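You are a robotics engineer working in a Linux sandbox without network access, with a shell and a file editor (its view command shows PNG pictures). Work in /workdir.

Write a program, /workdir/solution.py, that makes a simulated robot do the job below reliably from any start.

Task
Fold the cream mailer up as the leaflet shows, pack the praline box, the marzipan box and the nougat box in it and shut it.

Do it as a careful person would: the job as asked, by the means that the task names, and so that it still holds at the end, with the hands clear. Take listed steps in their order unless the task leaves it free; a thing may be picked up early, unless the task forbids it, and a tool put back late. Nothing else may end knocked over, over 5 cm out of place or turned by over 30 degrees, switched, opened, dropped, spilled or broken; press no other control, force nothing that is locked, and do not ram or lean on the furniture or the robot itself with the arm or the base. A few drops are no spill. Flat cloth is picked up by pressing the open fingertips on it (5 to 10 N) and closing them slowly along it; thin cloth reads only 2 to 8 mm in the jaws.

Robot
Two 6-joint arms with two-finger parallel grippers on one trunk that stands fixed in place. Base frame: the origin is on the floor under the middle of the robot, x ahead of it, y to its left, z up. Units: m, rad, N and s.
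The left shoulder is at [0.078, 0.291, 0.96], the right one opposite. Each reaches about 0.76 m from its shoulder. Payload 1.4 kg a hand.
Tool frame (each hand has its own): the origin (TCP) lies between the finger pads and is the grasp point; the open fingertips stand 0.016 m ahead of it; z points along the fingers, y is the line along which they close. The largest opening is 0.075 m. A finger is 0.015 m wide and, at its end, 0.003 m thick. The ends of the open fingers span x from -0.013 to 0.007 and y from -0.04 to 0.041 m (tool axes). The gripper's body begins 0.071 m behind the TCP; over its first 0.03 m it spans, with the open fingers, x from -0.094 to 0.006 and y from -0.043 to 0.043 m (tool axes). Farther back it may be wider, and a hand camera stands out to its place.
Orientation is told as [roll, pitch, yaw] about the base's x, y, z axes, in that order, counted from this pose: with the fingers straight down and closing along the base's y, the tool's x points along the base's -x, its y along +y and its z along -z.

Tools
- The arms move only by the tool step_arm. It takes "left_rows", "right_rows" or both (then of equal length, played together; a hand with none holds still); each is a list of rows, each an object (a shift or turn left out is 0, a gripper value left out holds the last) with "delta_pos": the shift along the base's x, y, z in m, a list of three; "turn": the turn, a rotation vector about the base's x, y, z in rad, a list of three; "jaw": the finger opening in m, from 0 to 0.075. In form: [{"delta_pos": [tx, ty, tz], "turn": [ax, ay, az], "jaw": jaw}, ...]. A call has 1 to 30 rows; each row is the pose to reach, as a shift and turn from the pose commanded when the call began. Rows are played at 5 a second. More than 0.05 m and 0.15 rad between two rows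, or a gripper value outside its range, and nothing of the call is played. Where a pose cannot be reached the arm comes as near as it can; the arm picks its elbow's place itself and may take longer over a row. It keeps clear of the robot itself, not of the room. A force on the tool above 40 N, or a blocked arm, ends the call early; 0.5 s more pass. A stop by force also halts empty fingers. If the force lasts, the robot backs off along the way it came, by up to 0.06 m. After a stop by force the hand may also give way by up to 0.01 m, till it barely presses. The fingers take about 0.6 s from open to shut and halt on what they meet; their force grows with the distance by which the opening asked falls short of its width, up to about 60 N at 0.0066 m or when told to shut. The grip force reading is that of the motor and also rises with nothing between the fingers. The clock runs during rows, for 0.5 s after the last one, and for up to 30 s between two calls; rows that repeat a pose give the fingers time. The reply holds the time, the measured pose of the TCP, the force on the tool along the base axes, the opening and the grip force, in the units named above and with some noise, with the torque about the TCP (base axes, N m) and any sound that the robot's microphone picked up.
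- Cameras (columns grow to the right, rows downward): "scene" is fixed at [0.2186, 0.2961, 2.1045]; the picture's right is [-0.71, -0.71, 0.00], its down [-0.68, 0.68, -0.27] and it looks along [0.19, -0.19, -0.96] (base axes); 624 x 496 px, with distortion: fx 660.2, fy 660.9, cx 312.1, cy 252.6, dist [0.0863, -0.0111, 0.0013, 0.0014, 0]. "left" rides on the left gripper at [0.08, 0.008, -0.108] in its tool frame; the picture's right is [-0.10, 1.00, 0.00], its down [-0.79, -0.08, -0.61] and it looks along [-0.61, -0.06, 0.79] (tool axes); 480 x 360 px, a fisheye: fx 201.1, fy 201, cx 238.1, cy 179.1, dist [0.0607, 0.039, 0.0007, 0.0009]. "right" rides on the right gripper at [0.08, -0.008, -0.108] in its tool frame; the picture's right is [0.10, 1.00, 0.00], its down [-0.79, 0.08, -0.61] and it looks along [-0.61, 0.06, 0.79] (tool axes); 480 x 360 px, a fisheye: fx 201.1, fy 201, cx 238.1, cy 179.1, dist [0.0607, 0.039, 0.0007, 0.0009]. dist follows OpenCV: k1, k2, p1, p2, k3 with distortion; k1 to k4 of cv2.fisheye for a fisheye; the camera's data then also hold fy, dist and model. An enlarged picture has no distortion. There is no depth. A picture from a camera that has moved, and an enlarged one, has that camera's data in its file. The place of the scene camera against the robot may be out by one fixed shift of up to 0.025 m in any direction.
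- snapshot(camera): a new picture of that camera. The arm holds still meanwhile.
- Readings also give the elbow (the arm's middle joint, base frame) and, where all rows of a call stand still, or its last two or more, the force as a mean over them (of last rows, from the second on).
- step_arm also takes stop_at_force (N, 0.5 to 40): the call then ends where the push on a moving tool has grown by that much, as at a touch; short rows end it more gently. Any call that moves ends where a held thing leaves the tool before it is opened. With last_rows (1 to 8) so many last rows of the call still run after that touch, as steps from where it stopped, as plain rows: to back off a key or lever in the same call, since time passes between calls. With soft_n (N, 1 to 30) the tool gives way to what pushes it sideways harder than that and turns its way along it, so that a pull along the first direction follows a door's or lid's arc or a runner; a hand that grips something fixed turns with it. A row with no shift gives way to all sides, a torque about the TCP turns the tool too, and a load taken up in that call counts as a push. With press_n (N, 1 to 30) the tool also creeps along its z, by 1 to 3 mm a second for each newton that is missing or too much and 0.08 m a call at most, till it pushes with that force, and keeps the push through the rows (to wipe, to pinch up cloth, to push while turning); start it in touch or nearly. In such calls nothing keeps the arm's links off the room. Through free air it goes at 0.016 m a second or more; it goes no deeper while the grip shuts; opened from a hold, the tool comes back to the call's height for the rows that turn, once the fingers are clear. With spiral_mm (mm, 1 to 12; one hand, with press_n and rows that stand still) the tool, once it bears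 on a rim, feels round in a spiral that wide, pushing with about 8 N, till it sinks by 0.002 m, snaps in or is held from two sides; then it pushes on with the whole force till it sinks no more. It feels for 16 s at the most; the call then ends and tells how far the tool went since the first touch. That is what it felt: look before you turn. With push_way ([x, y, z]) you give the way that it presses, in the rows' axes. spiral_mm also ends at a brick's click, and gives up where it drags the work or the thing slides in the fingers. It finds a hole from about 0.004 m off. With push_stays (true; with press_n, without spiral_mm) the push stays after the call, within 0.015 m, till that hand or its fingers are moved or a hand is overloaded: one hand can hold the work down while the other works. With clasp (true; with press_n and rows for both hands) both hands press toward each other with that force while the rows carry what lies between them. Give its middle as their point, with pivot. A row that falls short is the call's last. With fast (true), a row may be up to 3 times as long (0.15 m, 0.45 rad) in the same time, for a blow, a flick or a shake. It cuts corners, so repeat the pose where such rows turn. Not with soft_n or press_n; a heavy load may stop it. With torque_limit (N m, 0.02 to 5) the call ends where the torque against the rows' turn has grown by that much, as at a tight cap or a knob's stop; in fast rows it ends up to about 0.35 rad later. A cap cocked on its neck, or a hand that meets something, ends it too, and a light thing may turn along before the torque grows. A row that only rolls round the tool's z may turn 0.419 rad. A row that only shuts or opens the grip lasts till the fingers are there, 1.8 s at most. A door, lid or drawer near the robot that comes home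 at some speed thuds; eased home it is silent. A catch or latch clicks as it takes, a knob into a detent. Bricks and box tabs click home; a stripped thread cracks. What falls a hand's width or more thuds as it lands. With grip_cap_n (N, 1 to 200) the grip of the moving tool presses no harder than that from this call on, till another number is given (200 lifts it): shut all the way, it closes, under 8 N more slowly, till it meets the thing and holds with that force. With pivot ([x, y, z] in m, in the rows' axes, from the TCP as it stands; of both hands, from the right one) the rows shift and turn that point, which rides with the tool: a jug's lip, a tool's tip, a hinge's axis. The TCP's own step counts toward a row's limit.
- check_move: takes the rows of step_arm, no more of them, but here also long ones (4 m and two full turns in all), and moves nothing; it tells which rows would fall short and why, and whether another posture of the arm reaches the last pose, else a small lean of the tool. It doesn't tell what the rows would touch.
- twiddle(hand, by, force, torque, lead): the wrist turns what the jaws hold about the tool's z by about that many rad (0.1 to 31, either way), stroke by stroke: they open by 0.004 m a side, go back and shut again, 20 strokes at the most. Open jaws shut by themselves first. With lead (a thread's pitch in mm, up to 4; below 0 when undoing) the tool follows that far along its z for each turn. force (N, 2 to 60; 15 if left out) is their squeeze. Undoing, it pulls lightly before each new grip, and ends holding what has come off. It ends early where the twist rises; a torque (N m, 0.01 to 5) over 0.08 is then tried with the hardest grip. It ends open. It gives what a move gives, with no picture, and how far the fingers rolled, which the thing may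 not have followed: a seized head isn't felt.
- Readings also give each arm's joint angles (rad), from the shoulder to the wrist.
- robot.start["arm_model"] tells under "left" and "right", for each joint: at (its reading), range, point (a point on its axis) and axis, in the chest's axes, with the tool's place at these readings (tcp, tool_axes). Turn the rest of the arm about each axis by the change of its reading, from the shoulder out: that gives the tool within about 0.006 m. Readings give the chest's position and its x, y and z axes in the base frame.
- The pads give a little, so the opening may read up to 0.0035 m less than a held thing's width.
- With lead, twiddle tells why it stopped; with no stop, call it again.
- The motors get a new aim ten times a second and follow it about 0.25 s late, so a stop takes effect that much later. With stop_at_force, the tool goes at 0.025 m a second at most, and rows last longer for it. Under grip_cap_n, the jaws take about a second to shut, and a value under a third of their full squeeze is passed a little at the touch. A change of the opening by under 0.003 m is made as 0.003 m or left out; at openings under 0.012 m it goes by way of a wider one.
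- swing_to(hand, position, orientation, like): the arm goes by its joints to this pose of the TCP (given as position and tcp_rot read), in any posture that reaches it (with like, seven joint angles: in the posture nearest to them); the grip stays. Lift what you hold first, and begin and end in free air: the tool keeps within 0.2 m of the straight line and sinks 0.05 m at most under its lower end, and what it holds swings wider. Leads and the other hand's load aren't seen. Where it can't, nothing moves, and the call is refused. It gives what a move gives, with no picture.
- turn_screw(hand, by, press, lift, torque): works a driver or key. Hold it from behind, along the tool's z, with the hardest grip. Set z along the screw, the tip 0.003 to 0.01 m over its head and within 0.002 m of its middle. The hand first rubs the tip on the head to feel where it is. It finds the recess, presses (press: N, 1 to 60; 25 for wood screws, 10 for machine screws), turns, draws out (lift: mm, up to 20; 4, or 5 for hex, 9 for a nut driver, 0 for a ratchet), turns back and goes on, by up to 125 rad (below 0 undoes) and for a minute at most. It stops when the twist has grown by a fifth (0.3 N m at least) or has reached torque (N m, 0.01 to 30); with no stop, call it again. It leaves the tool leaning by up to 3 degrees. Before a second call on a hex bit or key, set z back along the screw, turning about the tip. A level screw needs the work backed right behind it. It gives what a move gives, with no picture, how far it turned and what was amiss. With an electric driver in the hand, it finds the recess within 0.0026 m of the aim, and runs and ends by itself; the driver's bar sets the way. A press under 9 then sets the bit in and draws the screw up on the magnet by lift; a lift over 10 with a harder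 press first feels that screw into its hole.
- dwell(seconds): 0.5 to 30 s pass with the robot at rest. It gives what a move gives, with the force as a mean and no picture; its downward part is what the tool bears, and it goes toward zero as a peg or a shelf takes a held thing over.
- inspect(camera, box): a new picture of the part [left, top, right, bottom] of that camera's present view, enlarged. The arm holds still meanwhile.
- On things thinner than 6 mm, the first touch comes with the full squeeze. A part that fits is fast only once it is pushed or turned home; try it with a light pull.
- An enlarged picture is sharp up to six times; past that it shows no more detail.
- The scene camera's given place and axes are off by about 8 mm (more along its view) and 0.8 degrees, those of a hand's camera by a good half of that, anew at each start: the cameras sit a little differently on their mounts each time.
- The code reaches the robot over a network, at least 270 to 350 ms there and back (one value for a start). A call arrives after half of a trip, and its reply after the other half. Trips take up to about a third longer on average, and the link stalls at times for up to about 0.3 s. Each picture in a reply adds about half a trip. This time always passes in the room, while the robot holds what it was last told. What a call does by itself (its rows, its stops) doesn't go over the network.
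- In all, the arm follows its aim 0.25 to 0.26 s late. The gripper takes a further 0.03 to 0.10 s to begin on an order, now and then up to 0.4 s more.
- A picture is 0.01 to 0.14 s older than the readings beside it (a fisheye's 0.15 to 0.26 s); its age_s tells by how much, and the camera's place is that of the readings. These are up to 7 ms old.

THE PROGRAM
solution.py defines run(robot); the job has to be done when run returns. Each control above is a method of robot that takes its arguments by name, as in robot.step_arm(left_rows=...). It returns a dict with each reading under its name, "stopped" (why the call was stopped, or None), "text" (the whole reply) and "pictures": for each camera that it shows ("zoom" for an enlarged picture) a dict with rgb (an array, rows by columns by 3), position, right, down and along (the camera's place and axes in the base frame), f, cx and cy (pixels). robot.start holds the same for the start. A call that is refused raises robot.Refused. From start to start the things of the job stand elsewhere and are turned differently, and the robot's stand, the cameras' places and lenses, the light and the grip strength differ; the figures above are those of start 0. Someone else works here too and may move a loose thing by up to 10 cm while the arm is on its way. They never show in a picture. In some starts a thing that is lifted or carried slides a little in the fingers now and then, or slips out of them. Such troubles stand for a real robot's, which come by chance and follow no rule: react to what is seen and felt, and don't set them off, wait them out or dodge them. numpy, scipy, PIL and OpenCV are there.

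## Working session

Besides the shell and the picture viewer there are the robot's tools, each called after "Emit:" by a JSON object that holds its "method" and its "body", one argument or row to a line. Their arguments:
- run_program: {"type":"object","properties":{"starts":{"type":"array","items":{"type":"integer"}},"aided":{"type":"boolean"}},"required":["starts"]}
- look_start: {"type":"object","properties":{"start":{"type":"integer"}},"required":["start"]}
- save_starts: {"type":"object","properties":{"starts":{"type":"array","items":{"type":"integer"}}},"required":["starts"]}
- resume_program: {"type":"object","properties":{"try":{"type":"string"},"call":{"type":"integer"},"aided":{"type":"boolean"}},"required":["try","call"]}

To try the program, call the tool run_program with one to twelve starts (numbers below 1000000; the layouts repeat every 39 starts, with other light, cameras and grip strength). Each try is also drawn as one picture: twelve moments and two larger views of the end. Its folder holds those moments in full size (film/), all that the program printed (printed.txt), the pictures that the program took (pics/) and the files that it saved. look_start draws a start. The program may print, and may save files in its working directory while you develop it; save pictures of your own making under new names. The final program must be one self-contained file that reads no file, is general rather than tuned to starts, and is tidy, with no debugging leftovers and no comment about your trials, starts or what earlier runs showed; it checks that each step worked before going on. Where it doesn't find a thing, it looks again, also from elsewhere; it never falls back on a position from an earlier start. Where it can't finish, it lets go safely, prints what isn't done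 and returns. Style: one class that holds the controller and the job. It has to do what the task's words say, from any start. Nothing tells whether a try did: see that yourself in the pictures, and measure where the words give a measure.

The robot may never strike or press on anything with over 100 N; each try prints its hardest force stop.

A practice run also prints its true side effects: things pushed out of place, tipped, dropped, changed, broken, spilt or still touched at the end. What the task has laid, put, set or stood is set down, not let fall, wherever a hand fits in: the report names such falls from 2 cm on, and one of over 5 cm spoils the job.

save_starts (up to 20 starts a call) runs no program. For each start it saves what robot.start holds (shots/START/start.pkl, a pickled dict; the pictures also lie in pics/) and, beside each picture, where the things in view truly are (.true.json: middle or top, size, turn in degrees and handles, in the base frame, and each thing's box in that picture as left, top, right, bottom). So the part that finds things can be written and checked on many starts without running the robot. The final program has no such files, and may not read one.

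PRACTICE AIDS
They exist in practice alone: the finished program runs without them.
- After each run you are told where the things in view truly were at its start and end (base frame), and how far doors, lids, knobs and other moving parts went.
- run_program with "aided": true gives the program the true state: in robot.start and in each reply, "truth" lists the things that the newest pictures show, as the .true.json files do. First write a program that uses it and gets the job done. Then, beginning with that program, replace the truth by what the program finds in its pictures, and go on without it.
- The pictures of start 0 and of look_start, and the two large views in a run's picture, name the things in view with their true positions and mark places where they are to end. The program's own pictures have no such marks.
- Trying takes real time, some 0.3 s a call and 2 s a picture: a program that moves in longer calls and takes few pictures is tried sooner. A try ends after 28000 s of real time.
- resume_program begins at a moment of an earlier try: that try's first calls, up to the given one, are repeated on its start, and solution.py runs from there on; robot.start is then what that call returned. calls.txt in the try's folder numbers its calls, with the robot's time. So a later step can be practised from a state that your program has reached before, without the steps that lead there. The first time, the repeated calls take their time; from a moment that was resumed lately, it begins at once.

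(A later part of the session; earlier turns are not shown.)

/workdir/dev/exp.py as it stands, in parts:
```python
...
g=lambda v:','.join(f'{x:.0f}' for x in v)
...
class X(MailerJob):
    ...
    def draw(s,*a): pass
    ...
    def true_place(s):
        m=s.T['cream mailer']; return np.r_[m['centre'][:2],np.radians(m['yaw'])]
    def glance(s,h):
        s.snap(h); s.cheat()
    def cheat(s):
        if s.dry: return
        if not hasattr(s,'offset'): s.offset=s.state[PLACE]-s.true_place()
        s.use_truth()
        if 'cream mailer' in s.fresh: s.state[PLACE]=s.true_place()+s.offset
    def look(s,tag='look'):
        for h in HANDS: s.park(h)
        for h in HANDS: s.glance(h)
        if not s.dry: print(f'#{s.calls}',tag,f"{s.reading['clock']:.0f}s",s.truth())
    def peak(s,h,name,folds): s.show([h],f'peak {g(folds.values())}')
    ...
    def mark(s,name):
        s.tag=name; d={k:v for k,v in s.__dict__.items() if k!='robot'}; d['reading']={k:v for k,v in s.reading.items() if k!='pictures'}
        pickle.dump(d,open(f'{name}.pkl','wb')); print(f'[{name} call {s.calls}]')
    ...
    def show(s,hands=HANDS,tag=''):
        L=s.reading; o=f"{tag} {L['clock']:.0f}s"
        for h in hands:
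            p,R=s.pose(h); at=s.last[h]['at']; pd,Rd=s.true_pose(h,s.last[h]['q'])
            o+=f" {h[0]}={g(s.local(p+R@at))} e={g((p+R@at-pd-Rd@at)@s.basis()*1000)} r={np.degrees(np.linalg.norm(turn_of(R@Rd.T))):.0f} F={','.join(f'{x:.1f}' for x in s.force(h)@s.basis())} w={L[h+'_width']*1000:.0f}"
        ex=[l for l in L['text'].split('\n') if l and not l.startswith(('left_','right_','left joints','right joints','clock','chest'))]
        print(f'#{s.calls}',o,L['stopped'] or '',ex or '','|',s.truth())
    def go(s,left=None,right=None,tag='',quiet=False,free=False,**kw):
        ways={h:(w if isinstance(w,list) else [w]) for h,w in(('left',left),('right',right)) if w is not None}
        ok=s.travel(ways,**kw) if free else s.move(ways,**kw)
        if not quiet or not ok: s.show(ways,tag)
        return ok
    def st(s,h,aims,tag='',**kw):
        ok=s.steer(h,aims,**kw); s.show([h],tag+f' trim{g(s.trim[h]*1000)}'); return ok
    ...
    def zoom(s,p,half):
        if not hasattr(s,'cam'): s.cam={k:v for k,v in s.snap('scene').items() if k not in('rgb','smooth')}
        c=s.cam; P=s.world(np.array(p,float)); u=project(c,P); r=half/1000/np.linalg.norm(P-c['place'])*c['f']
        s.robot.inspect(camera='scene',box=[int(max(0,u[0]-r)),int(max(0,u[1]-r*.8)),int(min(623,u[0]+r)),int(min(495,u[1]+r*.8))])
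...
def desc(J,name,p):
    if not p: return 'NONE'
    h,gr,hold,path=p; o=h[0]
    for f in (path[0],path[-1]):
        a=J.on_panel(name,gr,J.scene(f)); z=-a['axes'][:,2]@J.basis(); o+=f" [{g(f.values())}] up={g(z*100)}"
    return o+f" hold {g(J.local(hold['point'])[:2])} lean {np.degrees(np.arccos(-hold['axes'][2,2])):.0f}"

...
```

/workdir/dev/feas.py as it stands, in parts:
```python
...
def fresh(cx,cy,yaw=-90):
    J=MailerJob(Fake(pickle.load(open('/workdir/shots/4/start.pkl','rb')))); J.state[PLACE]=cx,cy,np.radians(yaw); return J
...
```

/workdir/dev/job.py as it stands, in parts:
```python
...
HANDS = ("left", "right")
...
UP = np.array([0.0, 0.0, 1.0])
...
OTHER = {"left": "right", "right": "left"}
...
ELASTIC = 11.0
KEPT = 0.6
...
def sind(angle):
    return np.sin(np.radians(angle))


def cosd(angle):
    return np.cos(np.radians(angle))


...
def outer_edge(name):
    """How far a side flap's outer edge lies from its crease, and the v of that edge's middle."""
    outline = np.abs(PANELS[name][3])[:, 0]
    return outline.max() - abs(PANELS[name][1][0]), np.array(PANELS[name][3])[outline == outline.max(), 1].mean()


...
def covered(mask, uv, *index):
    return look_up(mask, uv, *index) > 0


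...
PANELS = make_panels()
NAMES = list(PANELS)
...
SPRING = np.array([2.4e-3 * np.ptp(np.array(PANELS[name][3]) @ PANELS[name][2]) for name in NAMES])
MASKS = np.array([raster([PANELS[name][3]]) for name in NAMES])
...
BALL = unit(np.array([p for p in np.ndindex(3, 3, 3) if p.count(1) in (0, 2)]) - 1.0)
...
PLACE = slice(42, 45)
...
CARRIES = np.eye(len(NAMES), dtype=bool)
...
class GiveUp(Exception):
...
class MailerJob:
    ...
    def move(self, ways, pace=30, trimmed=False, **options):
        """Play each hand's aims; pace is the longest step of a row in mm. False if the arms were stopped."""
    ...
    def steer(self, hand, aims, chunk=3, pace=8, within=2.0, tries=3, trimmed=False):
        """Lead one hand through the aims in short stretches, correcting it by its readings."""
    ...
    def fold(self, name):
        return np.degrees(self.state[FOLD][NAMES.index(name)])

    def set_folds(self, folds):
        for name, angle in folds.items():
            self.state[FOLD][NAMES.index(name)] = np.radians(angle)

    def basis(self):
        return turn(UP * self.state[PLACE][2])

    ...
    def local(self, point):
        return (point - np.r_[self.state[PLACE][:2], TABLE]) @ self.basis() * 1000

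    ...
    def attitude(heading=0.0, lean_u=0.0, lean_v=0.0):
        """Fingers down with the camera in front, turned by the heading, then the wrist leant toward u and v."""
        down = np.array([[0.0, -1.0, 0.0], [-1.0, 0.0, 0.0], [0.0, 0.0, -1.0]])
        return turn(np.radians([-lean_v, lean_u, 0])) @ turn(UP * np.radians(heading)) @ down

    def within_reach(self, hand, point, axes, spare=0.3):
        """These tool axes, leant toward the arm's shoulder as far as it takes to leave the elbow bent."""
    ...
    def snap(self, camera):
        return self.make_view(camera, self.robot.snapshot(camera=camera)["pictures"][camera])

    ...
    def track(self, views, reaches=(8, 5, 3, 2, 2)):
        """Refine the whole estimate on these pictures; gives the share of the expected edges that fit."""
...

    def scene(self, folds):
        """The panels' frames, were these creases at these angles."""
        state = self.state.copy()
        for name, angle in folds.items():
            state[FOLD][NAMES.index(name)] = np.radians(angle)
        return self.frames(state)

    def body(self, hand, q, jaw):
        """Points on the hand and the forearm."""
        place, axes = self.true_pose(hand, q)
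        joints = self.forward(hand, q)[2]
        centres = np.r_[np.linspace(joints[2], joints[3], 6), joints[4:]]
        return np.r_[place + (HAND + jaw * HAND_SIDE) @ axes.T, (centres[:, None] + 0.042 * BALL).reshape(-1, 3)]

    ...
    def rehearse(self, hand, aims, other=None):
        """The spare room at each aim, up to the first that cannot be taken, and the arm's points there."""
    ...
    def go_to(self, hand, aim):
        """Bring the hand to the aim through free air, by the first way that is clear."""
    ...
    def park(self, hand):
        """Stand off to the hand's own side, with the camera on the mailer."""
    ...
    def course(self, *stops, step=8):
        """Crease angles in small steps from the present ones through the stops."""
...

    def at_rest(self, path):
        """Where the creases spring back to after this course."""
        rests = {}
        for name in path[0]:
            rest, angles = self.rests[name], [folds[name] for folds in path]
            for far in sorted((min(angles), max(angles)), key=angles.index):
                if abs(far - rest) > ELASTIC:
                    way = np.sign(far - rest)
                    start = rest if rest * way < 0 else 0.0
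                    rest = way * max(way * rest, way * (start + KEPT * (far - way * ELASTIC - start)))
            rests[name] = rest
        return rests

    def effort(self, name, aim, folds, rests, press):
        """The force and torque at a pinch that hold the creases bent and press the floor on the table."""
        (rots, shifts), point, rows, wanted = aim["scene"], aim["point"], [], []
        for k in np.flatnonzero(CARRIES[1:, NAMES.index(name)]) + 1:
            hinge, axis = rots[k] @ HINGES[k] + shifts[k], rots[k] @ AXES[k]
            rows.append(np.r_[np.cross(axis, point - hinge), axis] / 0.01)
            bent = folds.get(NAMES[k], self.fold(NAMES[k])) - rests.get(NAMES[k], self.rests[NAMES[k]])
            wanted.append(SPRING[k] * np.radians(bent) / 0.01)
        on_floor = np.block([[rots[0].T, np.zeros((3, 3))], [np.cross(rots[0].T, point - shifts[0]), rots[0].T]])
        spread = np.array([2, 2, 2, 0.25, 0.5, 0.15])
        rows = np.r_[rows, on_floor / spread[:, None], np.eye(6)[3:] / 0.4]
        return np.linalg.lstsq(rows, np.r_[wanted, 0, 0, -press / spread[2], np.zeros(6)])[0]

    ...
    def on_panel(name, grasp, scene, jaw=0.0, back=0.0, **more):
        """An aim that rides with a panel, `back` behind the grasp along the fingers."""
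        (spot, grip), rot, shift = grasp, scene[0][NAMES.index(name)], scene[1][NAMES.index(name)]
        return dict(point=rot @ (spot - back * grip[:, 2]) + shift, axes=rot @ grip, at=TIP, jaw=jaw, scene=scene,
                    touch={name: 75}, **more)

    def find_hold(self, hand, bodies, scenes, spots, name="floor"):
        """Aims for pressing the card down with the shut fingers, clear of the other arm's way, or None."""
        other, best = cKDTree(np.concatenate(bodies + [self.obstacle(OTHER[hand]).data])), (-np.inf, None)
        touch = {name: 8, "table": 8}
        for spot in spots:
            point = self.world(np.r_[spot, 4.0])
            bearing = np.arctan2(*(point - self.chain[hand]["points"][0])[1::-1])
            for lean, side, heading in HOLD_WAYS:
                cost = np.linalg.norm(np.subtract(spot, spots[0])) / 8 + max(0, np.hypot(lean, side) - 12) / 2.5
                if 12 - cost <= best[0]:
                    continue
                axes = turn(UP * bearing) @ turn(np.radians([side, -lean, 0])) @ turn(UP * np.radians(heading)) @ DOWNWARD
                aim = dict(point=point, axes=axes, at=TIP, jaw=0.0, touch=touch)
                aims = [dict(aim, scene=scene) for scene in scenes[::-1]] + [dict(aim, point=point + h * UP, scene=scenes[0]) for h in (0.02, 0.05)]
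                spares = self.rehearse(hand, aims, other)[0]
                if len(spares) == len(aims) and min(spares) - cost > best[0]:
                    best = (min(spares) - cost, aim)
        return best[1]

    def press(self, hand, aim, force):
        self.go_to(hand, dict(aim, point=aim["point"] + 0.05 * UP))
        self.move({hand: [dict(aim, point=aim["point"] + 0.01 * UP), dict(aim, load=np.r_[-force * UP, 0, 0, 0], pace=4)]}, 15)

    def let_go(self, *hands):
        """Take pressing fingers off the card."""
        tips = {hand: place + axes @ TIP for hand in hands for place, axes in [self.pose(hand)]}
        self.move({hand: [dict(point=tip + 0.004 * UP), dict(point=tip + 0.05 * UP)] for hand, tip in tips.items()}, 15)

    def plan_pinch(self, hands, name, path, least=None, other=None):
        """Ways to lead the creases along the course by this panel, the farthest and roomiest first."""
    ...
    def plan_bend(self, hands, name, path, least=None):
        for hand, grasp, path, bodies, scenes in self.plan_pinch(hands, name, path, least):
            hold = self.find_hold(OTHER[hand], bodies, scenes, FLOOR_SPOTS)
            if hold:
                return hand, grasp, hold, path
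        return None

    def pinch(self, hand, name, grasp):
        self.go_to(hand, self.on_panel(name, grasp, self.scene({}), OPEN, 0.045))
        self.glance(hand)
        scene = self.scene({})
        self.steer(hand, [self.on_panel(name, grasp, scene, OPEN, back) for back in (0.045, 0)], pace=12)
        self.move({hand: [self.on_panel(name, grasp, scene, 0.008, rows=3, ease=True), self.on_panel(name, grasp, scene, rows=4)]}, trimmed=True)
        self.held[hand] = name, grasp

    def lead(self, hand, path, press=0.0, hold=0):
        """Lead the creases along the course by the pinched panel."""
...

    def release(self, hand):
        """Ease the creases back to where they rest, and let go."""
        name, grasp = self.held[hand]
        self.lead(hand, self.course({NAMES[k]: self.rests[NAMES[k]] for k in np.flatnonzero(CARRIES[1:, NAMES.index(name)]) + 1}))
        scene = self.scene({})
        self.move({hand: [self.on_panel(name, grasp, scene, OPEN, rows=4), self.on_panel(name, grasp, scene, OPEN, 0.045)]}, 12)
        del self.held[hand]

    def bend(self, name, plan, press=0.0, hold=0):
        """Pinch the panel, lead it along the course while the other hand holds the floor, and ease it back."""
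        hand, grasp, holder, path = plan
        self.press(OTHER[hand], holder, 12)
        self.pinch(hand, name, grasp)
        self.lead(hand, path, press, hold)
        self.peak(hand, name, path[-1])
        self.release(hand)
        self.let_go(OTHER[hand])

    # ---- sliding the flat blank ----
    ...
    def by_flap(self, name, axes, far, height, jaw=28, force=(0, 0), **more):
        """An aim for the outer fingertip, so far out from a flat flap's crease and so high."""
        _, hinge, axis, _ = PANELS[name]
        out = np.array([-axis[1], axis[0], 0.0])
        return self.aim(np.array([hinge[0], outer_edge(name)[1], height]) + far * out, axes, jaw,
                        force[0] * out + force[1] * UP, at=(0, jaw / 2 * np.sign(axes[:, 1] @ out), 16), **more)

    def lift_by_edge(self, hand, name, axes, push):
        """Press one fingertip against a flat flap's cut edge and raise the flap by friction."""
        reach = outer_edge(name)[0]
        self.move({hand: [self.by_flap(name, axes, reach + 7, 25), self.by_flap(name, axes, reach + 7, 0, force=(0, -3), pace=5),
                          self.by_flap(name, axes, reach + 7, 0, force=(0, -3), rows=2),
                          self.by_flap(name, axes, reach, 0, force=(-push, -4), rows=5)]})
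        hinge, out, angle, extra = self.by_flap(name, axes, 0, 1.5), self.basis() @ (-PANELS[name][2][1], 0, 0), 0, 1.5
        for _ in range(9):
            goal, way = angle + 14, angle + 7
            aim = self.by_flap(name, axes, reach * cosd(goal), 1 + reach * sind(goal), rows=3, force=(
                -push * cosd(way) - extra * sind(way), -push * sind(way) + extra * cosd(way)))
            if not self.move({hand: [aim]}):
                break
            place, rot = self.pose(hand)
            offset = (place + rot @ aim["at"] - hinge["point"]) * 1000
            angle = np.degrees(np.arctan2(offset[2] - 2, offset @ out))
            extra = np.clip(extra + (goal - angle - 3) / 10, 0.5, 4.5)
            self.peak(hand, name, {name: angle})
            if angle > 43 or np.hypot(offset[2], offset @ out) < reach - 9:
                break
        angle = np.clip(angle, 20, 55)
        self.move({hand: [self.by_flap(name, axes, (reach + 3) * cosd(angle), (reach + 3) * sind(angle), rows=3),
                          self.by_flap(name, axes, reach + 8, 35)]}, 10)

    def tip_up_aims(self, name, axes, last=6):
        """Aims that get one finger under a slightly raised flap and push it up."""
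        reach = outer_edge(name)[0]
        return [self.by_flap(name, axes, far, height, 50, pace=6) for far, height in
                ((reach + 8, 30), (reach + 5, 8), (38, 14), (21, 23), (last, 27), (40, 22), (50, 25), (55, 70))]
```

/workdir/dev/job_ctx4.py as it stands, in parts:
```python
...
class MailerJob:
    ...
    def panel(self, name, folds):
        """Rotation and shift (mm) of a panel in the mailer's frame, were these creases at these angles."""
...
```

```bash
cd /workdir
python3 - <<'E'
import re
s=open('dev/job.py').read()
i=s.index('    def tip_up_aims')
s=s[:i]+'''    def push_over(self, name, axes, last):
        """Aims that hook one finger under a slightly raised flap and carry its edge round the crease."""
        reach, first = outer_edge(name)[0], self.fold(name)
        out = np.array([-PANELS[name][2][1], 0.0, 0.0])
        lean = np.degrees(np.arctan2(-axes[:, 2] @ out, -axes[2, 2]))

        def at(angle, gap, pushing):
            turned = min(angle + lean, 90)
            far, beside = reach - 10 * sind(turned), 10 * cosd(turned) + 1.5 * sind(turned)
            force = pushing * SPRING[NAMES.index(name)] * np.radians(angle - self.at_rest([{name: angle}])[name]) / reach * 1000
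            return self.by_flap(name, axes, far * cosd(angle) + beside * sind(angle) + gap, 1.5 + far * sind(angle) - beside * cosd(angle),
                                36, (-force * sind(angle), force * cosd(angle)), pace=7, folds={name: angle} if pushing else {})

        rest = self.at_rest([{name: last}])[name]
        come = [self.by_flap(name, axes, reach * cosd(first) + 8, reach * sind(first) + 15, 36), at(first, 9, 0)]
        work = [at(angle, -2 * cosd(min(angle + lean, 90)), 1) for angle in np.linspace(first, last, 2 + int((last - first) / 8))]
        leave = [at(angle, 0, 0) for angle in np.linspace(last, rest, 2 + int((last - rest) / 12))[1:]]
        leave += [at(rest, 10, 0), self.by_flap(name, axes, reach * cosd(rest) + 12, reach + 20, 36, folds={name: rest})]
        return come, work, leave
'''
open('dev/job.py','w').write(s)
E
cat > solution.py <<'E'
import sys, re; sys.path.insert(0,'/workdir/dev')
from exp import *
def run(robot):
    J=X(robot,('039',79)); A=J.attitude; E='right wing'; J.cheat()
    ax2=J.within_reach('right',(50,181,30),A(0,14,-10),.2); come,work,leave=J.push_over(E,ax2,92)
    B=[J.body('right',J.reach('right',a['point']-a['axes']@a['at'],a['axes'],J.chain['right']['rest']),.05) for a in work]
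    H=J.find_hold('left',B,[J.scene({})],[(-50,181),(-35,181),(-65,181)],'lid'); print(J.local(H['point']),np.degrees(np.arccos(-H['axes'][2,2])))
    J.press('left',H,14); J.go_to('right',come[0]); J.st('right',come,'low'); J.go(None,work[:4],trimmed=True,tag='up'); J.go(None,work[4:],trimmed=True,tag='up'); J.go(None,leave,quiet=True)
    J.rests[E]=J.fold(E)
    J.let_go('left'); J.look(); J.mark('wing')
    path=J.course({'back':35,'lid':0,E:25},{'back':70,E:5},{'back':100,E:0},{'back':162,'lid':-62,E:-15},step=6)
    p=J.plan_bend(['right'],E,path,least=22); print(desc(J,E,p))
    if not p: return
    h,gr,H,path=p
    J.press('left',H,12); J.pinch(h,E,gr); J.show(); J.mark('pinched')
    for i in range(0,len(path),4):
        ok=J.lead(h,path[i:i+4],5); J.show([h],g(path[i:i+4][-1].values())+' ff '+g(J.last[h]['load'][:3]@J.basis())); J.snap('left')
        if not ok: return
    J.draw(); J.zoom((0,40,50),200)
    J.release(h); J.let_go('left'); J.look(); J.mark('back')
E
time python3 dev/dry.py 12
```

```text
[-50. 181.   4.] 11.999999999999988
[wing] 39s
r [-0,0,49] up=64,26,72 [162,-62,-15] up=93,20,30 hold -30,-42 lean 22
[pinched] 57s
[back] 105s
dry time 105
real	0m9.699s
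user	0m9.493s
sys	0m0.161s
```

Emit:
{"method": "resume_program", "body": {
  "try": "039_start12",
  "call": 79,
  "aided": true
}}

```text
start 12: the program ran to its end; ended at 321 s after 46 calls; force stops 0; side effects: none; picture: runs/040_start12/film.png
truly, at the start (base frame, m): cream mailer middle [0.421, 0.167, 0.721], turned -84.0 degrees; praline box middle [0.623, -0.085, 0.739], turned -102.0 degrees; cream mailer inside top [0.425, 0.168, 0.723], turned -84.0 degrees; marzipan box middle [0.607, -0.161, 0.738], turned -102.0 degrees; nougat box middle [0.59, -0.237, 0.738], turned -102.0 degrees; cream mailer front wall middle [0.336, 0.158, 0.721], turned to 0.0 degrees (shut 90.0, open 0.0); cream mailer right front ear middle [0.348, 0.05, 0.721], turned to -0.0 degrees (shut 90.0, open 0.0); cream mailer right outer wall middle [0.433, 0.048, 0.721], turned to -0.0 degrees (shut 90.0, open 0.0); cream mailer left front ear middle [0.326, 0.267, 0.721], turned to -0.0 degrees (shut 90.0, open 0.0); cream mailer right wall top middle [0.437, 0.013, 0.721], turned to 0.0 degrees (shut 90.0, open 0.0); cream mailer right inner wall middle [0.441, -0.021, 0.721], turned to 0.0 degrees (shut 90.0, open 0.0); cream mailer left outer wall middle [0.408, 0.287, 0.721], turned to -0.0 degrees (shut 90.0, open 0.0); cream mailer back wall middle [0.506, 0.176, 0.721], turned to -0.0 degrees (shut 90.0, open 0.0); cream mailer right back ear middle [0.516, 0.068, 0.721], turned to 0.0 degrees (shut 90.0, open 0.0); cream mailer left wall top middle [0.405, 0.321, 0.721], turned to 0.0 degrees (shut 90.0, open 0.0); cream mailer left back ear middle [0.493, 0.284, 0.721], turned to 0.0 degrees (shut 90.0, open 0.0)
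truly, at the end (base frame, m): cream mailer middle [0.361, 0.198, 0.721], turned -110.0 degrees; praline box middle [0.623, -0.085, 0.739], turned -102.0 degrees; cream mailer inside top [0.365, 0.196, 0.723], turned -110.0 degrees; marzipan box middle [0.607, -0.161, 0.738], turned -102.0 degrees; nougat box middle [0.59, -0.237, 0.738], turned -102.0 degrees; cream mailer right lid wing middle [0.408, 0.073, 0.827], turned to 1.1 degrees (shut 90.0, open 0.0); cream mailer right back ear middle [0.391, 0.076, 0.751], turned to -38.3 degrees (shut 90.0, open 0.0); cream mailer right inner wall middle [0.295, 0.021, 0.722], turned to 0.1 degrees (shut 90.0, open 0.0); cream mailer left front ear middle [0.32, 0.329, 0.722], turned to 0.0 degrees (shut 90.0, open 0.0); cream mailer right wall top middle [0.307, 0.053, 0.722], turned to 0.3 degrees (shut 90.0, open 0.0); cream mailer right outer wall middle [0.319, 0.085, 0.721], turned to -0.0 degrees (shut 90.0, open 0.0); cream mailer left wall top middle [0.415, 0.343, 0.722], turned to -0.0 degrees (shut 90.0, open 0.0); cream mailer left inner wall middle [0.427, 0.375, 0.722], turned to 0.0 degrees (shut 90.0, open 0.0); cream mailer left outer wall middle [0.403, 0.31, 0.722], turned to 0.0 degrees (shut 90.0, open 0.0); cream mailer lid middle [0.443, 0.167, 0.827], turned to -32.9 degrees (shut 90.0, open 0.0); cream mailer right front ear middle [0.244, 0.125, 0.722], turned to 0.0 degrees (shut 90.0, open 0.0)
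truly, parts that move: cream mailer front wall turns from 90 (shut) to 0 (open) degrees: 0 at the start, 0 to 7.1 on the way, 1.3 at the end; cream mailer right front ear turns from 90 (shut) to 0 (open) degrees: -0 at the start, -0 to -0 on the way, 0 at the end; cream mailer right outer wall turns from 90 (shut) to 0 (open) degrees: -0 at the start, -0 to -0 on the way, -0 at the end; cream mailer left front ear turns from 90 (shut) to 0 (open) degrees: -0 at the start, -0 to -0 on the way, 0 at the end; cream mailer right wall top turns from 90 (shut) to 0 (open) degrees: 0 at the start, 0 to 0.3 on the way, 0.3 at the end; cream mailer right inner wall turns from 90 (shut) to 0 (open) degrees: 0 at the start, 0 to 0.1 on the way, 0.1 at the end; cream mailer left outer wall turns from 90 (shut) to 0 (open) degrees: -0 at the start, -0 to 1.5 on the way, 0 at the end; cream mailer back wall turns from 90 (shut) to 0 (open) degrees: -0 at the start, -0 to 159.6 on the way, 87.2 at the end
[-50. 181.   4.] 11.999999999999988
#83 low trim-2,-2,3,-3,-6,-8 222s r=133,181,16 e=-0,-0,-0 r=1 F=0.1,-0.0,0.2 w=36   | 359,199,-110 RLW=27
#84 up 224s r=109,182,37 e=-2,1,4 r=1 F=-1.3,0.1,0.2 w=36   | 359,199,-110 RLW=53
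#85 up 226s r=69,182,51 e=-8,1,3 r=2 F=-1.3,-0.4,1.2 w=36   | 359,199,-110 RLW=100
#91 look 244s 359,199,-110 RLW=50
[wing call 91]
r [-0,0,50] up=59,38,71 [162,-62,-15] up=89,17,42 hold -30,-42 lean 22
#100  272s l=-29,-54,3 e=1,-11,-1 r=2 F=0.8,2.6,-14.3 w=0 r=99,157,29 e=-2,-2,-1 r=1 F=2.6,-0.7,0.8 w=2   | 360,199,-110 RLW=50
[pinched call 100]
#101 18,0,38 ff -0,-2,1 275s r=106,145,55 e=-1,-2,0 r=1 F=-0.4,-1.9,0.6 w=2   | 360,199,-110 tilt4 FW=4 BW=8 L=5 RLW=38
#103 41,0,22 ff -1,-4,-0 278s r=113,124,83 e=1,-1,3 r=1 F=-1.3,-5.0,-0.6 w=2   | 360,198,-110 tilt7 FW=7 LOW=2 BW=24 L=10 RLW=21
#105 64,0,8 ff -2,-5,-2 282s r=116,90,97 e=1,-5,-1 r=1 F=-0.4,-5.8,-1.7 w=2   | 360,198,-110 tilt1 FW=2 BW=62 RLW=8
#107 88,0,2 ff -2,-5,-5 285s r=117,46,102 e=2,-10,-4 r=2 F=-0.2,-5.1,-3.8 w=2   | 360,198,-110 BW=93 L=-5
#109 111,-11,-3 ff -2,-5,-7 289s r=118,16,94 e=3,-10,-8 r=2 F=1.8,-5.3,-5.7 w=2   | 360,198,-111 BW=116 L=-16 RLW=-4
#111 134,-34,-8 ff -1,-3,-9 292s r=118,1,81 e=4,-7,-8 r=2 F=3.3,-3.9,-7.8 w=2   | 360,198,-111 BW=137 RBE=-4 L=-36 RLW=-8
#113 156,-56,-14 ff -1,-2,-11 294s r=118,-4,69 e=5,-2,0 r=2 F=-5.7,-2.7,-16.4 w=2   | 360,198,-111 BW=148 RBE=-31 L=-48 RLW=-13
#115 162,-62,-15 ff -1,-1,-11 297s r=118,-8,59 e=5,-4,-4 r=2 F=-5.4,-2.1,-17.3 w=2   | 361,198,-111 BW=159 RBE=-72 L=-60 RLW=-15
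#125 look 320s 361,198,-110 BW=87? RBE=-38 LBE=-38? L=-33
[back call 125]
```

```bash
cd /workdir
python3 dev/log.py 040 113 125 r | tail -3
```

```text
121  r=158,83,112 aim=156,86,114 F=[3.5 0.2 2.2] w=30 361,198,-110 BW=87 RBE=-38 LBE=-38 L=-33
122  r=158,83,112 aim=156,86,114 F=[3.2 0.1 2.1] w=30 361,198,-110 BW=87 RBE=-38 LBE=-38 L=-33
123  r=188,39,121 aim=188,39,120 F=[1.3 0.  3.2] w=75 361,198,-110 BW=87 RBE=-38 LBE=-38 L=-33
```

View /tmp/m.png

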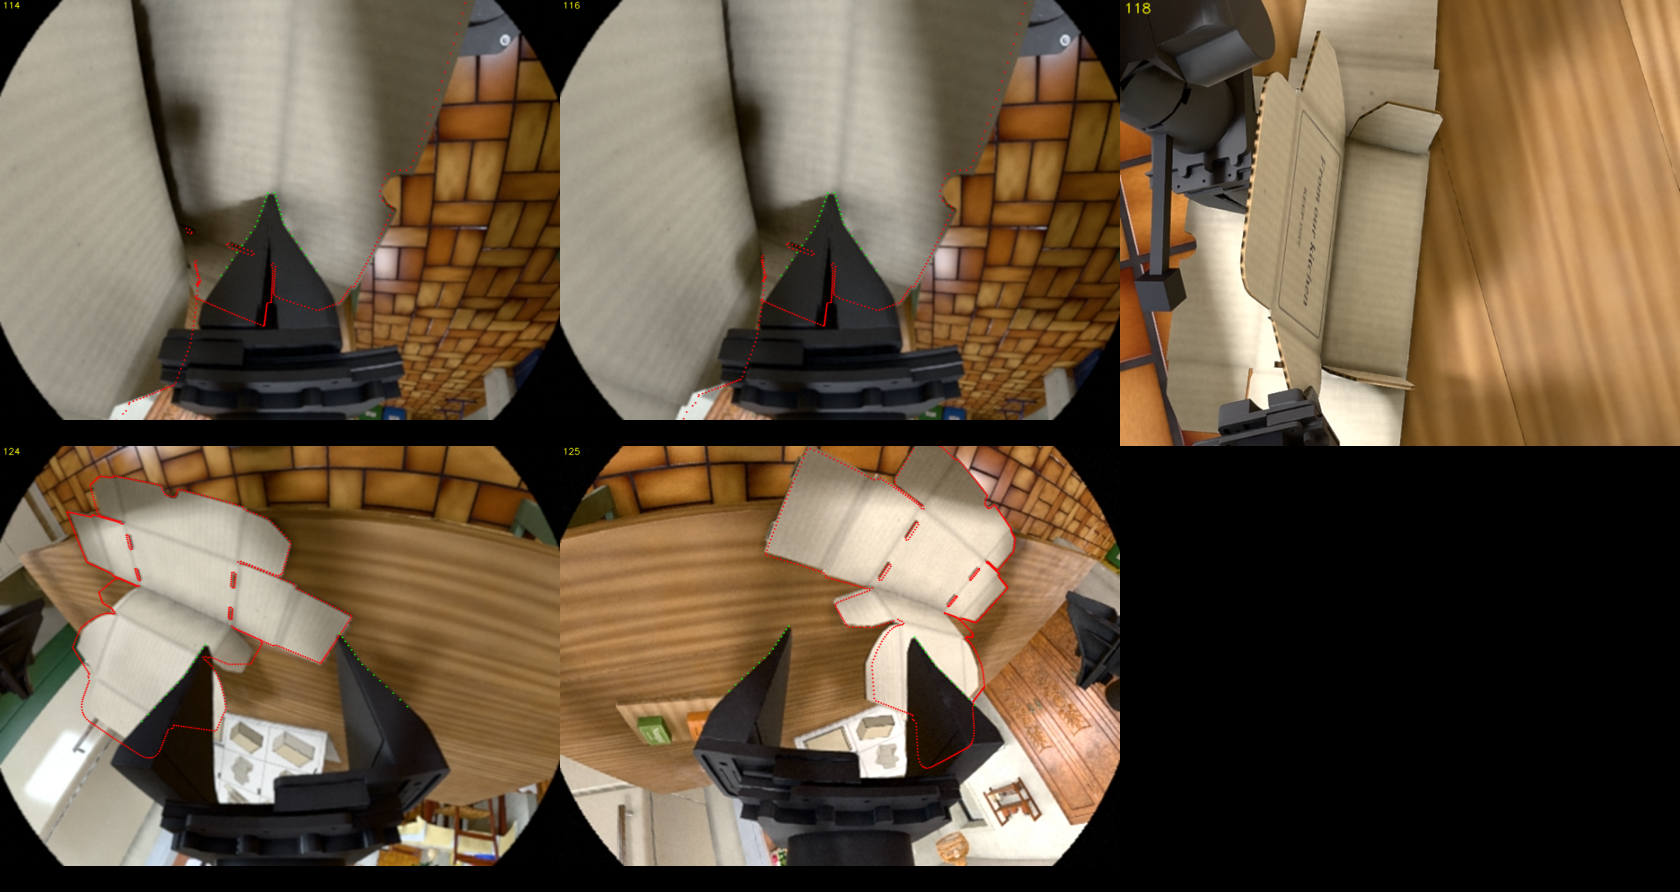

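```bash
cd /workdir; python3 - <<'E'
s=open('dev/job.py').read()
# absolute crease law
i=s.index('    def at_rest'); j=s.index('    def effort')
s=s[:i]+'''    def at_rest(self, path):
        """Where the creases spring back to after this course."""
        rests = {name: self.rests[name] for name in path[0]}
        for folds in path:
            for name, angle in folds.items():
                way = np.sign(angle - rests[name])
                if abs(angle - rests[name]) > ELASTIC:
                    rests[name] = way * max(way * rests[name], min(way * KEPT * (angle - way * ELASTIC), way * angle - ELASTIC))
        return rests

'''+s[j:]
s=s.replace('''    def scene(self, folds):
        """The panels' frames, were these creases at these angles."""
        state = self.state.copy()
''','''    def scene(self, folds, place=None):
        """The panels' frames, were these creases at these angles and the mailer at this place."""
        state = self.state.copy()
        state[PLACE] = state[PLACE] if place is None else place
''')
s=s.replace('''    def release(self, hand):
        """Ease the creases back to where they rest, and let go."""
        name, grasp = self.held[hand]
        self.lead(hand, self.course({NAMES[k]: self.rests[NAMES[k]] for k in np.flatnonzero(CARRIES[1:, NAMES.index(name)]) + 1}))
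        scene = self.scene({})
''','''    def relax(self, hand):
        """Ease the creases back to where they rest."""
        carrying = np.flatnonzero(CARRIES[1:, NAMES.index(self.held[hand][0])]) + 1
        self.lead(hand, self.course({NAMES[k]: self.rests[NAMES[k]] for k in carrying}))

    def tow(self, hand, places):
        """Draw the mailer over the table by the pinched panel."""
        aims = [self.on_panel(*self.held[hand], self.scene({}, place)) for place in places]
        self.move({hand: aims + [dict(aims[-1], rows=2)]}, 15)
        self.state[PLACE] = places[-1]

    def release(self, hand):
        name, grasp = self.held[hand]
        scene = self.scene({})
''')
s=s.replace('''        self.peak(hand, name, path[-1])
        self.release(hand)
''','''        self.peak(hand, name, path[-1])
        self.relax(hand)
        self.release(hand)
''')
s=s.replace('''np.sign(axes[:, 1] @ out), 16), **more)''','''np.sign(axes[:, 1] @ out), 16),
                        scene=self.scene(more.get("folds", {})), touch={name: 70, "table": 12}, **more)''')
s+='''
    def bodies(self, hand, aims):
        """The arm's points along these aims and the least spare room, or None where one cannot be taken."""
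        spares, bodies = self.rehearse(hand, aims)
        return (min(spares), bodies) if len(spares) == len(aims) else None

    def flap_axes(self, hand, name, aims_for):
        """The tool's axes, as upright as may be, with which one pad faces a flat flap's outer edge."""
        side, best = -PANELS[name][2][1], (-np.inf, None, None)
        for lean_u, lean_v, heading in product((10, 15, 20, 24), (-10, -18, -26, -34, 0), (0, 12, -12)):
            cost = (lean_u - 10) / 1.5 + abs(lean_v + 10) / 6 + abs(heading) / 5
            if 12 - cost > best[0]:
                axes = self.attitude(heading, side * lean_u, lean_v)
                found = self.bodies(hand, aims_for(axes))
                if found and found[0] - cost > best[0]:
                    best = (found[0] - cost, axes, found[1])
        if best[1] is None:
            raise GiveUp(f"the {hand} hand cannot get at the {name}")
        return best[1:]

    def raise_flap(self, hand, name, last, holds):
        """Lift a flat flap by its edge and push it over, while the other hand holds the blank down."""
        reach = outer_edge(name)[0]
        lift, first = self.flap_axes(hand, name, lambda axes: [self.by_flap(name, axes, reach + 9, 2), self.by_flap(name, axes, 36, 42)])
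        push, second = self.flap_axes(hand, name, lambda axes: sum(self.push_over(name, axes, 20, last), [])[::2])
        hold = self.find_hold(OTHER[hand], first + second, [self.scene({}), self.scene({name: last})], holds)
        print('axes',-100*lift[:,2],-100*push[:,2],'hold',self.local(hold['point']),np.degrees(np.arccos(-hold['axes'][2,2])))
        self.press(OTHER[hand], hold, 18)
        for force in (8, 9, 7, 9):
            self.go_to(hand, self.by_flap(name, lift, reach + 7, 25))
            self.glance(hand)
            if self.fold(name) > 14:
                break
            self.lift_by_edge(hand, name, lift, force)
            self.move({OTHER[hand]: [dict(hold, load=np.r_[-18 * UP, 0, 0, 0])]})
        come, work, leave = self.push_over(name, push, self.fold(name), last)
        self.steer(hand, come)
        self.move({hand: work + [dict(work[-1], rows=3)]}, trimmed=True)
        self.peak(hand, name, {name: last})
        self.rests.update(self.at_rest([{name: last}]))
        self.move({hand: leave})
        self.let_go(OTHER[hand])
'''
s=s.replace('''def push_over(self, name, axes, last):''','''def push_over(self, name, axes, first, last):''').replace('''        reach, first = outer_edge(name)[0], self.fold(name)
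''','''        reach = outer_edge(name)[0]
''')
s=s.replace('''    def find_hold(self, hand, bodies, scenes, spots, name="floor"):''','''    def find_hold(self, hand, bodies, scenes, spots):''').replace('''        touch = {name: 8, "table": 8}
        for spot in spots:
''','''        for spot in spots:
            touch = {name: 8 for name, mask in zip(NAMES, MASKS) if covered(mask, np.array(spot) / 1000 + 0.02 * BALL[:, :2]).any()}
            touch["table"] = 8
''')
s=s.replace('''        angle = np.clip(angle, 20, 55)
''','''        angle = np.clip(angle, 20, 55)
        self.set_folds(self.at_rest([{name: angle}]))
''')
open('dev/job.py','w').write(s)
E
cat > solution.py <<'E'
import sys, re; sys.path.insert(0,'/workdir/dev')
from exp import *
def run(robot):
    J=X(robot,('040',118)); A=J.attitude
    J.rests.update({'back':88,'lid':-32,'right wing':0,'right back ear':-38,'left back ear':-38})
    J.relax('right'); J.set_folds({'right back ear':-38,'left back ear':-38}); J.let_go('left'); J.park('left')
    J.tow('right',np.linspace(J.state[PLACE],[.405,.2,np.radians(-90)],8)); J.show(['right'],'towed'); J.release('right'); J.look(); J.track([J.snap(h) for h in HANDS]); J.offset=J.state[PLACE]-J.true_place(); print(J.offset*1000); J.mark('towed')
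    for h,s in(('right',1),('left',-1)):
        J.raise_flap(h,h+' front ear',157,[(-s*u,v) for v in(-85,-40) for u in(60,75,45,110)]); J.look(); J.mark(h)
    path=J.course({'front':92})
    for h in HANDS:
        p=J.plan_bend([h],h+' front ear',path); print(desc(J,h+' front ear',p))
        if p: break
    J.bend(h+' front ear',p,5); J.look(); J.mark('front'); J.draw()
E
time python3 dev/dry.py 12
```

```text
[ 44.    2.  366.5]
[towed] 30s
axes [ 17.3 -17.3  97. ] [ 17.3 -17.3  97. ] hold [-75. -85.   4.] 0.0
[right] 83s
axes [-17.3 -17.3  97. ] [-17.3 -17.3  97. ] hold [110. -85.   4.] 11.999999999999988
[left] 135s
NONE
NONETraceback (most recent call last):
  File "/workdir/dev/dry.py", line 90, in <module>
    runpy.run_path('/workdir/solution.py')['run'](F); print('dry time',round(F.clock))
    ~~~~~~~~~~~~~~~~~~~~~~~~~~~~~~~~~~~~~~~~~~~~~^^^
  File "/workdir/solution.py", line 14, in run
    J.bend(h+' front ear',p,5); J.look(); J.mark('front'); J.draw()
    ~~~~~~^^^^^^^^^^^^^^^^^^^^
  File "/workdir/dev/job.py", line 896, in bend
    hand, grasp, holder, path = plan
    ^^^^^^^^^^^^^^^^^^^^^^^^^
TypeError: cannot unpack non-iterable NoneType object

real	0m11.125s
user	0m10.779s
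sys	0m0.127s
```

```bash
cd /workdir; cat dev/feas.py; cat > /tmp/t1.py <<'E'
import sys; sys.path.insert(0,'/workdir/dev')
from feas import *
for cx,cy,yaw in((.405,.2,-90),(.44,.2,-90),(.44,.2,-105),(.44,.12,-90),(.44,.27,-90)):
    J=fresh(cx,cy,yaw); F={'back':88,'lid':-32,'right back ear':88,'left back ear':88,'right front ear':88,'left front ear':88}; J.set_folds(F); J.rests.update(F)
    print(cx,cy,yaw)
    for h in HANDS:
      for name,a in ((h+' front ear',0),(h+' front ear',30),('front',35),('front',48)):
        J.set_folds({'front':a}); J.rests['front']=a
        path=J.course({'front':92}); w=next(J.plan_pinch([h],name,path,least=3),None)
        if w:
            u=[-100*J.on_panel(name,w[1],J.scene(f))['axes'][:,2]@J.basis() for f in(w[2][0],w[2][-1])]
            print('  ',h,name,a,'->',g(w[2][-1].values()),g(u[0]),g(u[1]),g(w[1][0]*1000),'cam',g(w[1][1][:,0]*100))
        else: print('  ',h,name,a,'none')
E
time python3 /tmp/t1.py
```

```text
import sys; sys.path.insert(0,'/workdir/dev')
import dry
from dry import *
def fresh(cx,cy,yaw=-90):
    J=MailerJob(Fake(pickle.load(open('/workdir/shots/4/start.pkl','rb')))); J.state[PLACE]=cx,cy,np.radians(yaw); return J
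def joints(J,h,aims):
    lim=J.chain[h]['limits']; wide=lim.copy(); wide[3]=-4,4; wide[5]=-5,5; wide[4]=0.11,3.03; J.chain[h]['limits']=wide
    q=J.chain[h]['rest']; axes=None; Q=[]
    for a in aims:
        axes=a.get('axes',axes); p=a['point']-axes@a['at']
        for guess in (q,J.chain[h]['rest'],J.chain[h]['rest']+[0,0,0,-1,0,1.5],J.chain[h]['rest']+[0,0,0,0,0,-1.5]):
            r,miss=J.inverse(h,p,axes,guess); r[[3,5]]=(r[[3,5]]+np.pi)%(2*np.pi)-np.pi
            if miss<1e-3: break
        q=r; Q.append(np.r_[np.degrees(q),miss*1000])
    J.chain[h]['limits']=lim; return np.array(Q)
def margin(J,h,aims):
    Q=joints(J,h,aims); lim=np.degrees(J.chain[h]['limits']); d=np.minimum(Q[:,:6]-lim[:,0],lim[:,1]-Q[:,:6]); d[:,2]-=9; d[Q[:,6]>1,2]=-Q[Q[:,6]>1,6]
    i,j=np.unravel_index(d.argmin(),d.shape); low=xm=1e9; axes=None
    for a in aims:
        axes=a.get('axes',axes); p=a['point']-axes@a['at']; C=cloud(a.get('jaw',0.003)*1000); W=p+C@axes.T; low=min(low,(W[C[:,2]<-.006,2].min()-TABLE)*1000); xm=min(xm,W[:,0].min())
    return f'{d.min():.0f}(j{j}@{i}) t{low:.0f} x{xm:.2f}'
0.405 0.2 -90
   left left front ear 0 -> 38 -3,-26,97 -3,40,92 -118,-89,0 cam 26,-97,-0
   left left front ear 30 -> 61 -2,-38,92 -2,15,99 -123,-85,0 cam 79,-61,-0
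   left front 35 none
   left front 48 -> 92 26,-65,72 26,3,97 1,-90,0 cam -97,-26,0
   right right front ear 0 -> 23 3,-38,92 3,1,100 118,-68,0 cam -38,-92,0
   right right front ear 30 -> 53 2,-50,87 2,-12,99 127,-74,0 cam -87,-50,0
   right front 35 none
   right front 48 -> 92 71,-47,53 71,2,71 -22,-97,0 cam 71,71,-0
0.44 0.2 -90
   left left front ear 0 -> 46 -3,-38,92 -3,40,92 -110,-97,0 cam 38,-92,-0
   left left front ear 30 -> 69 -2,-50,87 -2,15,99 -113,-90,0 cam 87,-50,-0
   left front 35 none
   left front 48 -> 92 13,-66,74 13,3,99 27,-97,0 cam -99,-13,0
   right right front ear 0 -> 31 3,-61,79 3,-12,99 121,-68,0 cam -61,-79,0
   right right front ear 30 -> 61 1,-71,71 1,-24,97 128,-82,0 cam -97,-26,0
   right front 35 none
   right front 48 -> 92 38,-62,69 38,3,92 33,-99,0 cam 92,38,-0
0.44 0.2 -105
   left left front ear 0 -> 54 -3,-50,87 -3,40,92 -108,-97,0 cam 50,-87,-0
   left left front ear 30 -> 84 -1,-71,71 -1,16,99 -104,-95,0 cam 97,-26,-0
   left front 35 none
   left front 48 -> 92 -38,-62,69 -38,3,92 -6,-100,0 cam 92,-38,-0
   right right front ear 0 -> 15 3,-38,92 3,-12,99 118,-68,0 cam -38,-92,0
   right right front ear 30 -> 53 2,-50,87 2,-12,99 122,-85,0 cam -87,-50,0
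   right front 35 none
   right front 48 -> 92 38,-62,69 38,3,92 33,-99,0 cam 92,38,-0
0.44 0.12 -90
   left left front ear 0 -> 46 -3,-38,92 -3,40,92 -110,-97,0 cam 38,-92,-0
   left left front ear 30 -> 76 -1,-71,71 -1,3,100 -128,-82,0 cam 97,-26,-0
   left front 35 none
   left front 48 -> 92 -26,-65,72 -26,3,97 50,-98,0 cam -97,26,0
   right right front ear 0 -> 38 3,-50,87 3,14,99 120,-68,0 cam -50,-87,0
   right right front ear 30 -> 76 1,-71,71 1,3,100 128,-82,0 cam -97,-26,0
   right front 35 none
   right front 48 -> 92 13,-66,74 13,3,99 27,-97,0 cam 99,13,-0
0.44 0.27 -90
   left left front ear 0 -> 46 -3,-38,92 -3,40,92 -110,-97,0 cam 38,-92,-0
   left left front ear 30 -> 76 -1,-71,71 -1,3,100 -128,-82,0 cam 97,-26,-0
   left front 35 none
   left front 48 -> 92 38,-62,69 38,3,92 6,-100,0 cam -92,-38,0
   right right front ear 0 none
   right right front ear 30 none
   right front 35 none
   right front 48 -> 92 61,-53,59 61,3,79 43,-102,0 cam 79,61,-0
real	0m28.738s
user	0m28.660s
sys	0m0.150s
```

```bash
cd /workdir
cat > /tmp/t1.py <<'E'
import sys; sys.path.insert(0,'/workdir/dev')
from feas import *
for cx,cy,yaw in((.405,.2,-90),(.44,.2,-90),(.44,.2,-105),(.44,.2,-75),(.44,.27,-90)):
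    J=fresh(cx,cy,yaw); F={'back':88,'lid':-32,'right back ear':-38,'left back ear':-38}; J.set_folds(F); J.rests.update(F)
    print(cx,cy,yaw)
    for h in HANDS:
      E=h+' front ear'
      for a,mid in((50,(45,35)),(70,(45,45))):
        J.set_folds({E:a}); J.rests[E]=a
        path=J.course({'front':mid[0],E:mid[1]},{'front':90,E:0},{'front':160,E:-75}); w=next(J.plan_pinch([h],E,path,least=3),None)
        if w:
            u=[-100*J.on_panel(E,w[1],J.scene(f))['axes'][:,2]@J.basis() for f in(w[2][0],w[2][-1])]
            nxt=path[min(len(w[2]),len(path)-1)]
            print('  ',E,a,'->',g(w[2][-1].values()),g(u[0]),g(u[1]),g(w[1][0]*1000),'cam',g(w[1][1][:,0]*100),why(J,h,J.on_panel(E,w[1],J.scene(nxt),.003)))
        else: print('  ',E,a,'none')
      J.set_folds({E:0}); J.rests[E]=0
E
time python3 /tmp/t1.py
```

```text
0.405 0.2 -90
   left front ear 50 -> 30,40 -64,-13,76 -76,21,62 -117,-96,0 cam 13,-99,-0 left inner@-96,46,-60=-2 table@-96,46,-60=0 joint3=7
   left front ear 70 -> 45,45 -33,-26,91 -68,30,67 -117,-79,0 cam 26,-97,-0 table@-96,46,-60=-15 left inner@-92,22,-53=-3 joint3=1
   right front ear 50 -> 30,40 64,-13,76 76,21,62 117,-96,0 cam -13,-99,0 right inner@-96,-46,-60=-2 table@-96,-46,-60=0 front@6,0,16=25
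   right front ear 70 -> 45,45 34,-13,93 70,40,59 117,-96,0 cam -13,-99,0 table@-96,-46,-60=-14 right inner@-92,-22,-53=-4 right top@-92,0,-53=14
0.44 0.2 -90
   left front ear 50 -> 52,29 -56,-50,66 -76,3,65 -120,-80,0 cam 50,-87,-0 table@-96,46,-60=-11 left inner@-92,22,-53=-3 left top@-34,8,-15=17
   left front ear 70 -> 60,30 -27,-61,75 -69,4,73 -121,-68,0 cam 61,-79,-0 table@-96,46,-60=-11 left inner@-82,22,-53=-1 left outer@-7,2,16=7
   right front ear 50 -> 52,29 56,-50,66 76,3,65 120,-80,0 cam -50,-87,0 table@-96,-46,-60=-11 right inner@-92,-22,-53=-3 right top@-34,-8,-15=17
   right front ear 70 -> 60,30 27,-61,75 69,4,73 121,-68,0 cam -61,-79,0 table@-96,-46,-60=-11 right inner@-82,-22,-53=-1 right outer@-7,-2,16=7
0.44 0.2 -105
   left front ear 50 -> 68,18 -51,-61,61 -76,-1,65 -116,-90,0 cam 61,-79,-0 joint3=-2 table@-96,46,-60=-0 left inner@-92,22,-53=4
   left front ear 70 -> 68,22 -24,-71,66 -65,-2,76 -123,-69,0 cam 71,-71,-0 table@-96,46,-60=-2 left outer@-7,2,16=7 left inner@-92,0,-53=8
   right front ear 50 -> 52,29 62,-26,74 84,22,49 118,-89,0 cam 26,97,-0 table@103,22,-97=-10 right inner@103,-22,-97=11 front@-7,0,16=25
   right front ear 70 -> 45,45 34,-13,93 70,40,59 117,-96,0 cam -13,-99,0 table@-96,-46,-60=-14 right inner@-92,-22,-53=-4 right top@-92,0,-53=14
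0.44 0.2 -75
   left front ear 50 -> 30,40 -64,-13,76 -76,21,62 -117,-79,0 cam 13,-99,-0 table@-96,46,-60=-10 left inner@-81,46,-60=-5 left top@-49,15,-32=16
   left front ear 70 -> 45,45 -34,-13,93 -70,40,59 -117,-96,0 cam 13,-99,-0 table@-96,46,-60=-14 left inner@-92,22,-53=-4 joint3=7
   right front ear 50 -> 90,0 45,-71,54 71,-0,71 115,-90,0 cam -71,-71,0 joint5=-99 right inner@-92,22,-53=16 table@-96,46,-60=16
   right front ear 70 -> 90,0 21,-79,57 61,-0,79 125,-70,0 cam -79,-61,0 joint5=-99 right outer@-7,2,16=7 table@-7,2,16=10
0.44 0.27 -90
   left front ear 50 -> 52,29 -56,-50,66 -76,3,65 -120,-80,0 cam 50,-87,-0 table@-96,46,-60=-11 left inner@-92,22,-53=-3 joint3=1
   left front ear 70 -> 60,30 -27,-61,75 -69,4,73 -121,-68,0 cam 61,-79,-0 table@-96,46,-60=-11 left inner@-82,22,-53=-1 left outer@-7,2,16=7
   right front ear 50 -> 52,29 56,-50,66 76,3,65 120,-80,0 cam -50,-87,0 table@-96,-46,-60=-11 right inner@-92,-22,-53=-3 joint5=11
   right front ear 70 -> 60,30 27,-61,75 69,4,73 121,-68,0 cam -61,-79,0 table@-96,-46,-60=-11 right inner@-82,-22,-53=-1 right outer@-7,-2,16=7
real	0m15.849s
user	0m15.838s
sys	0m0.112s
```

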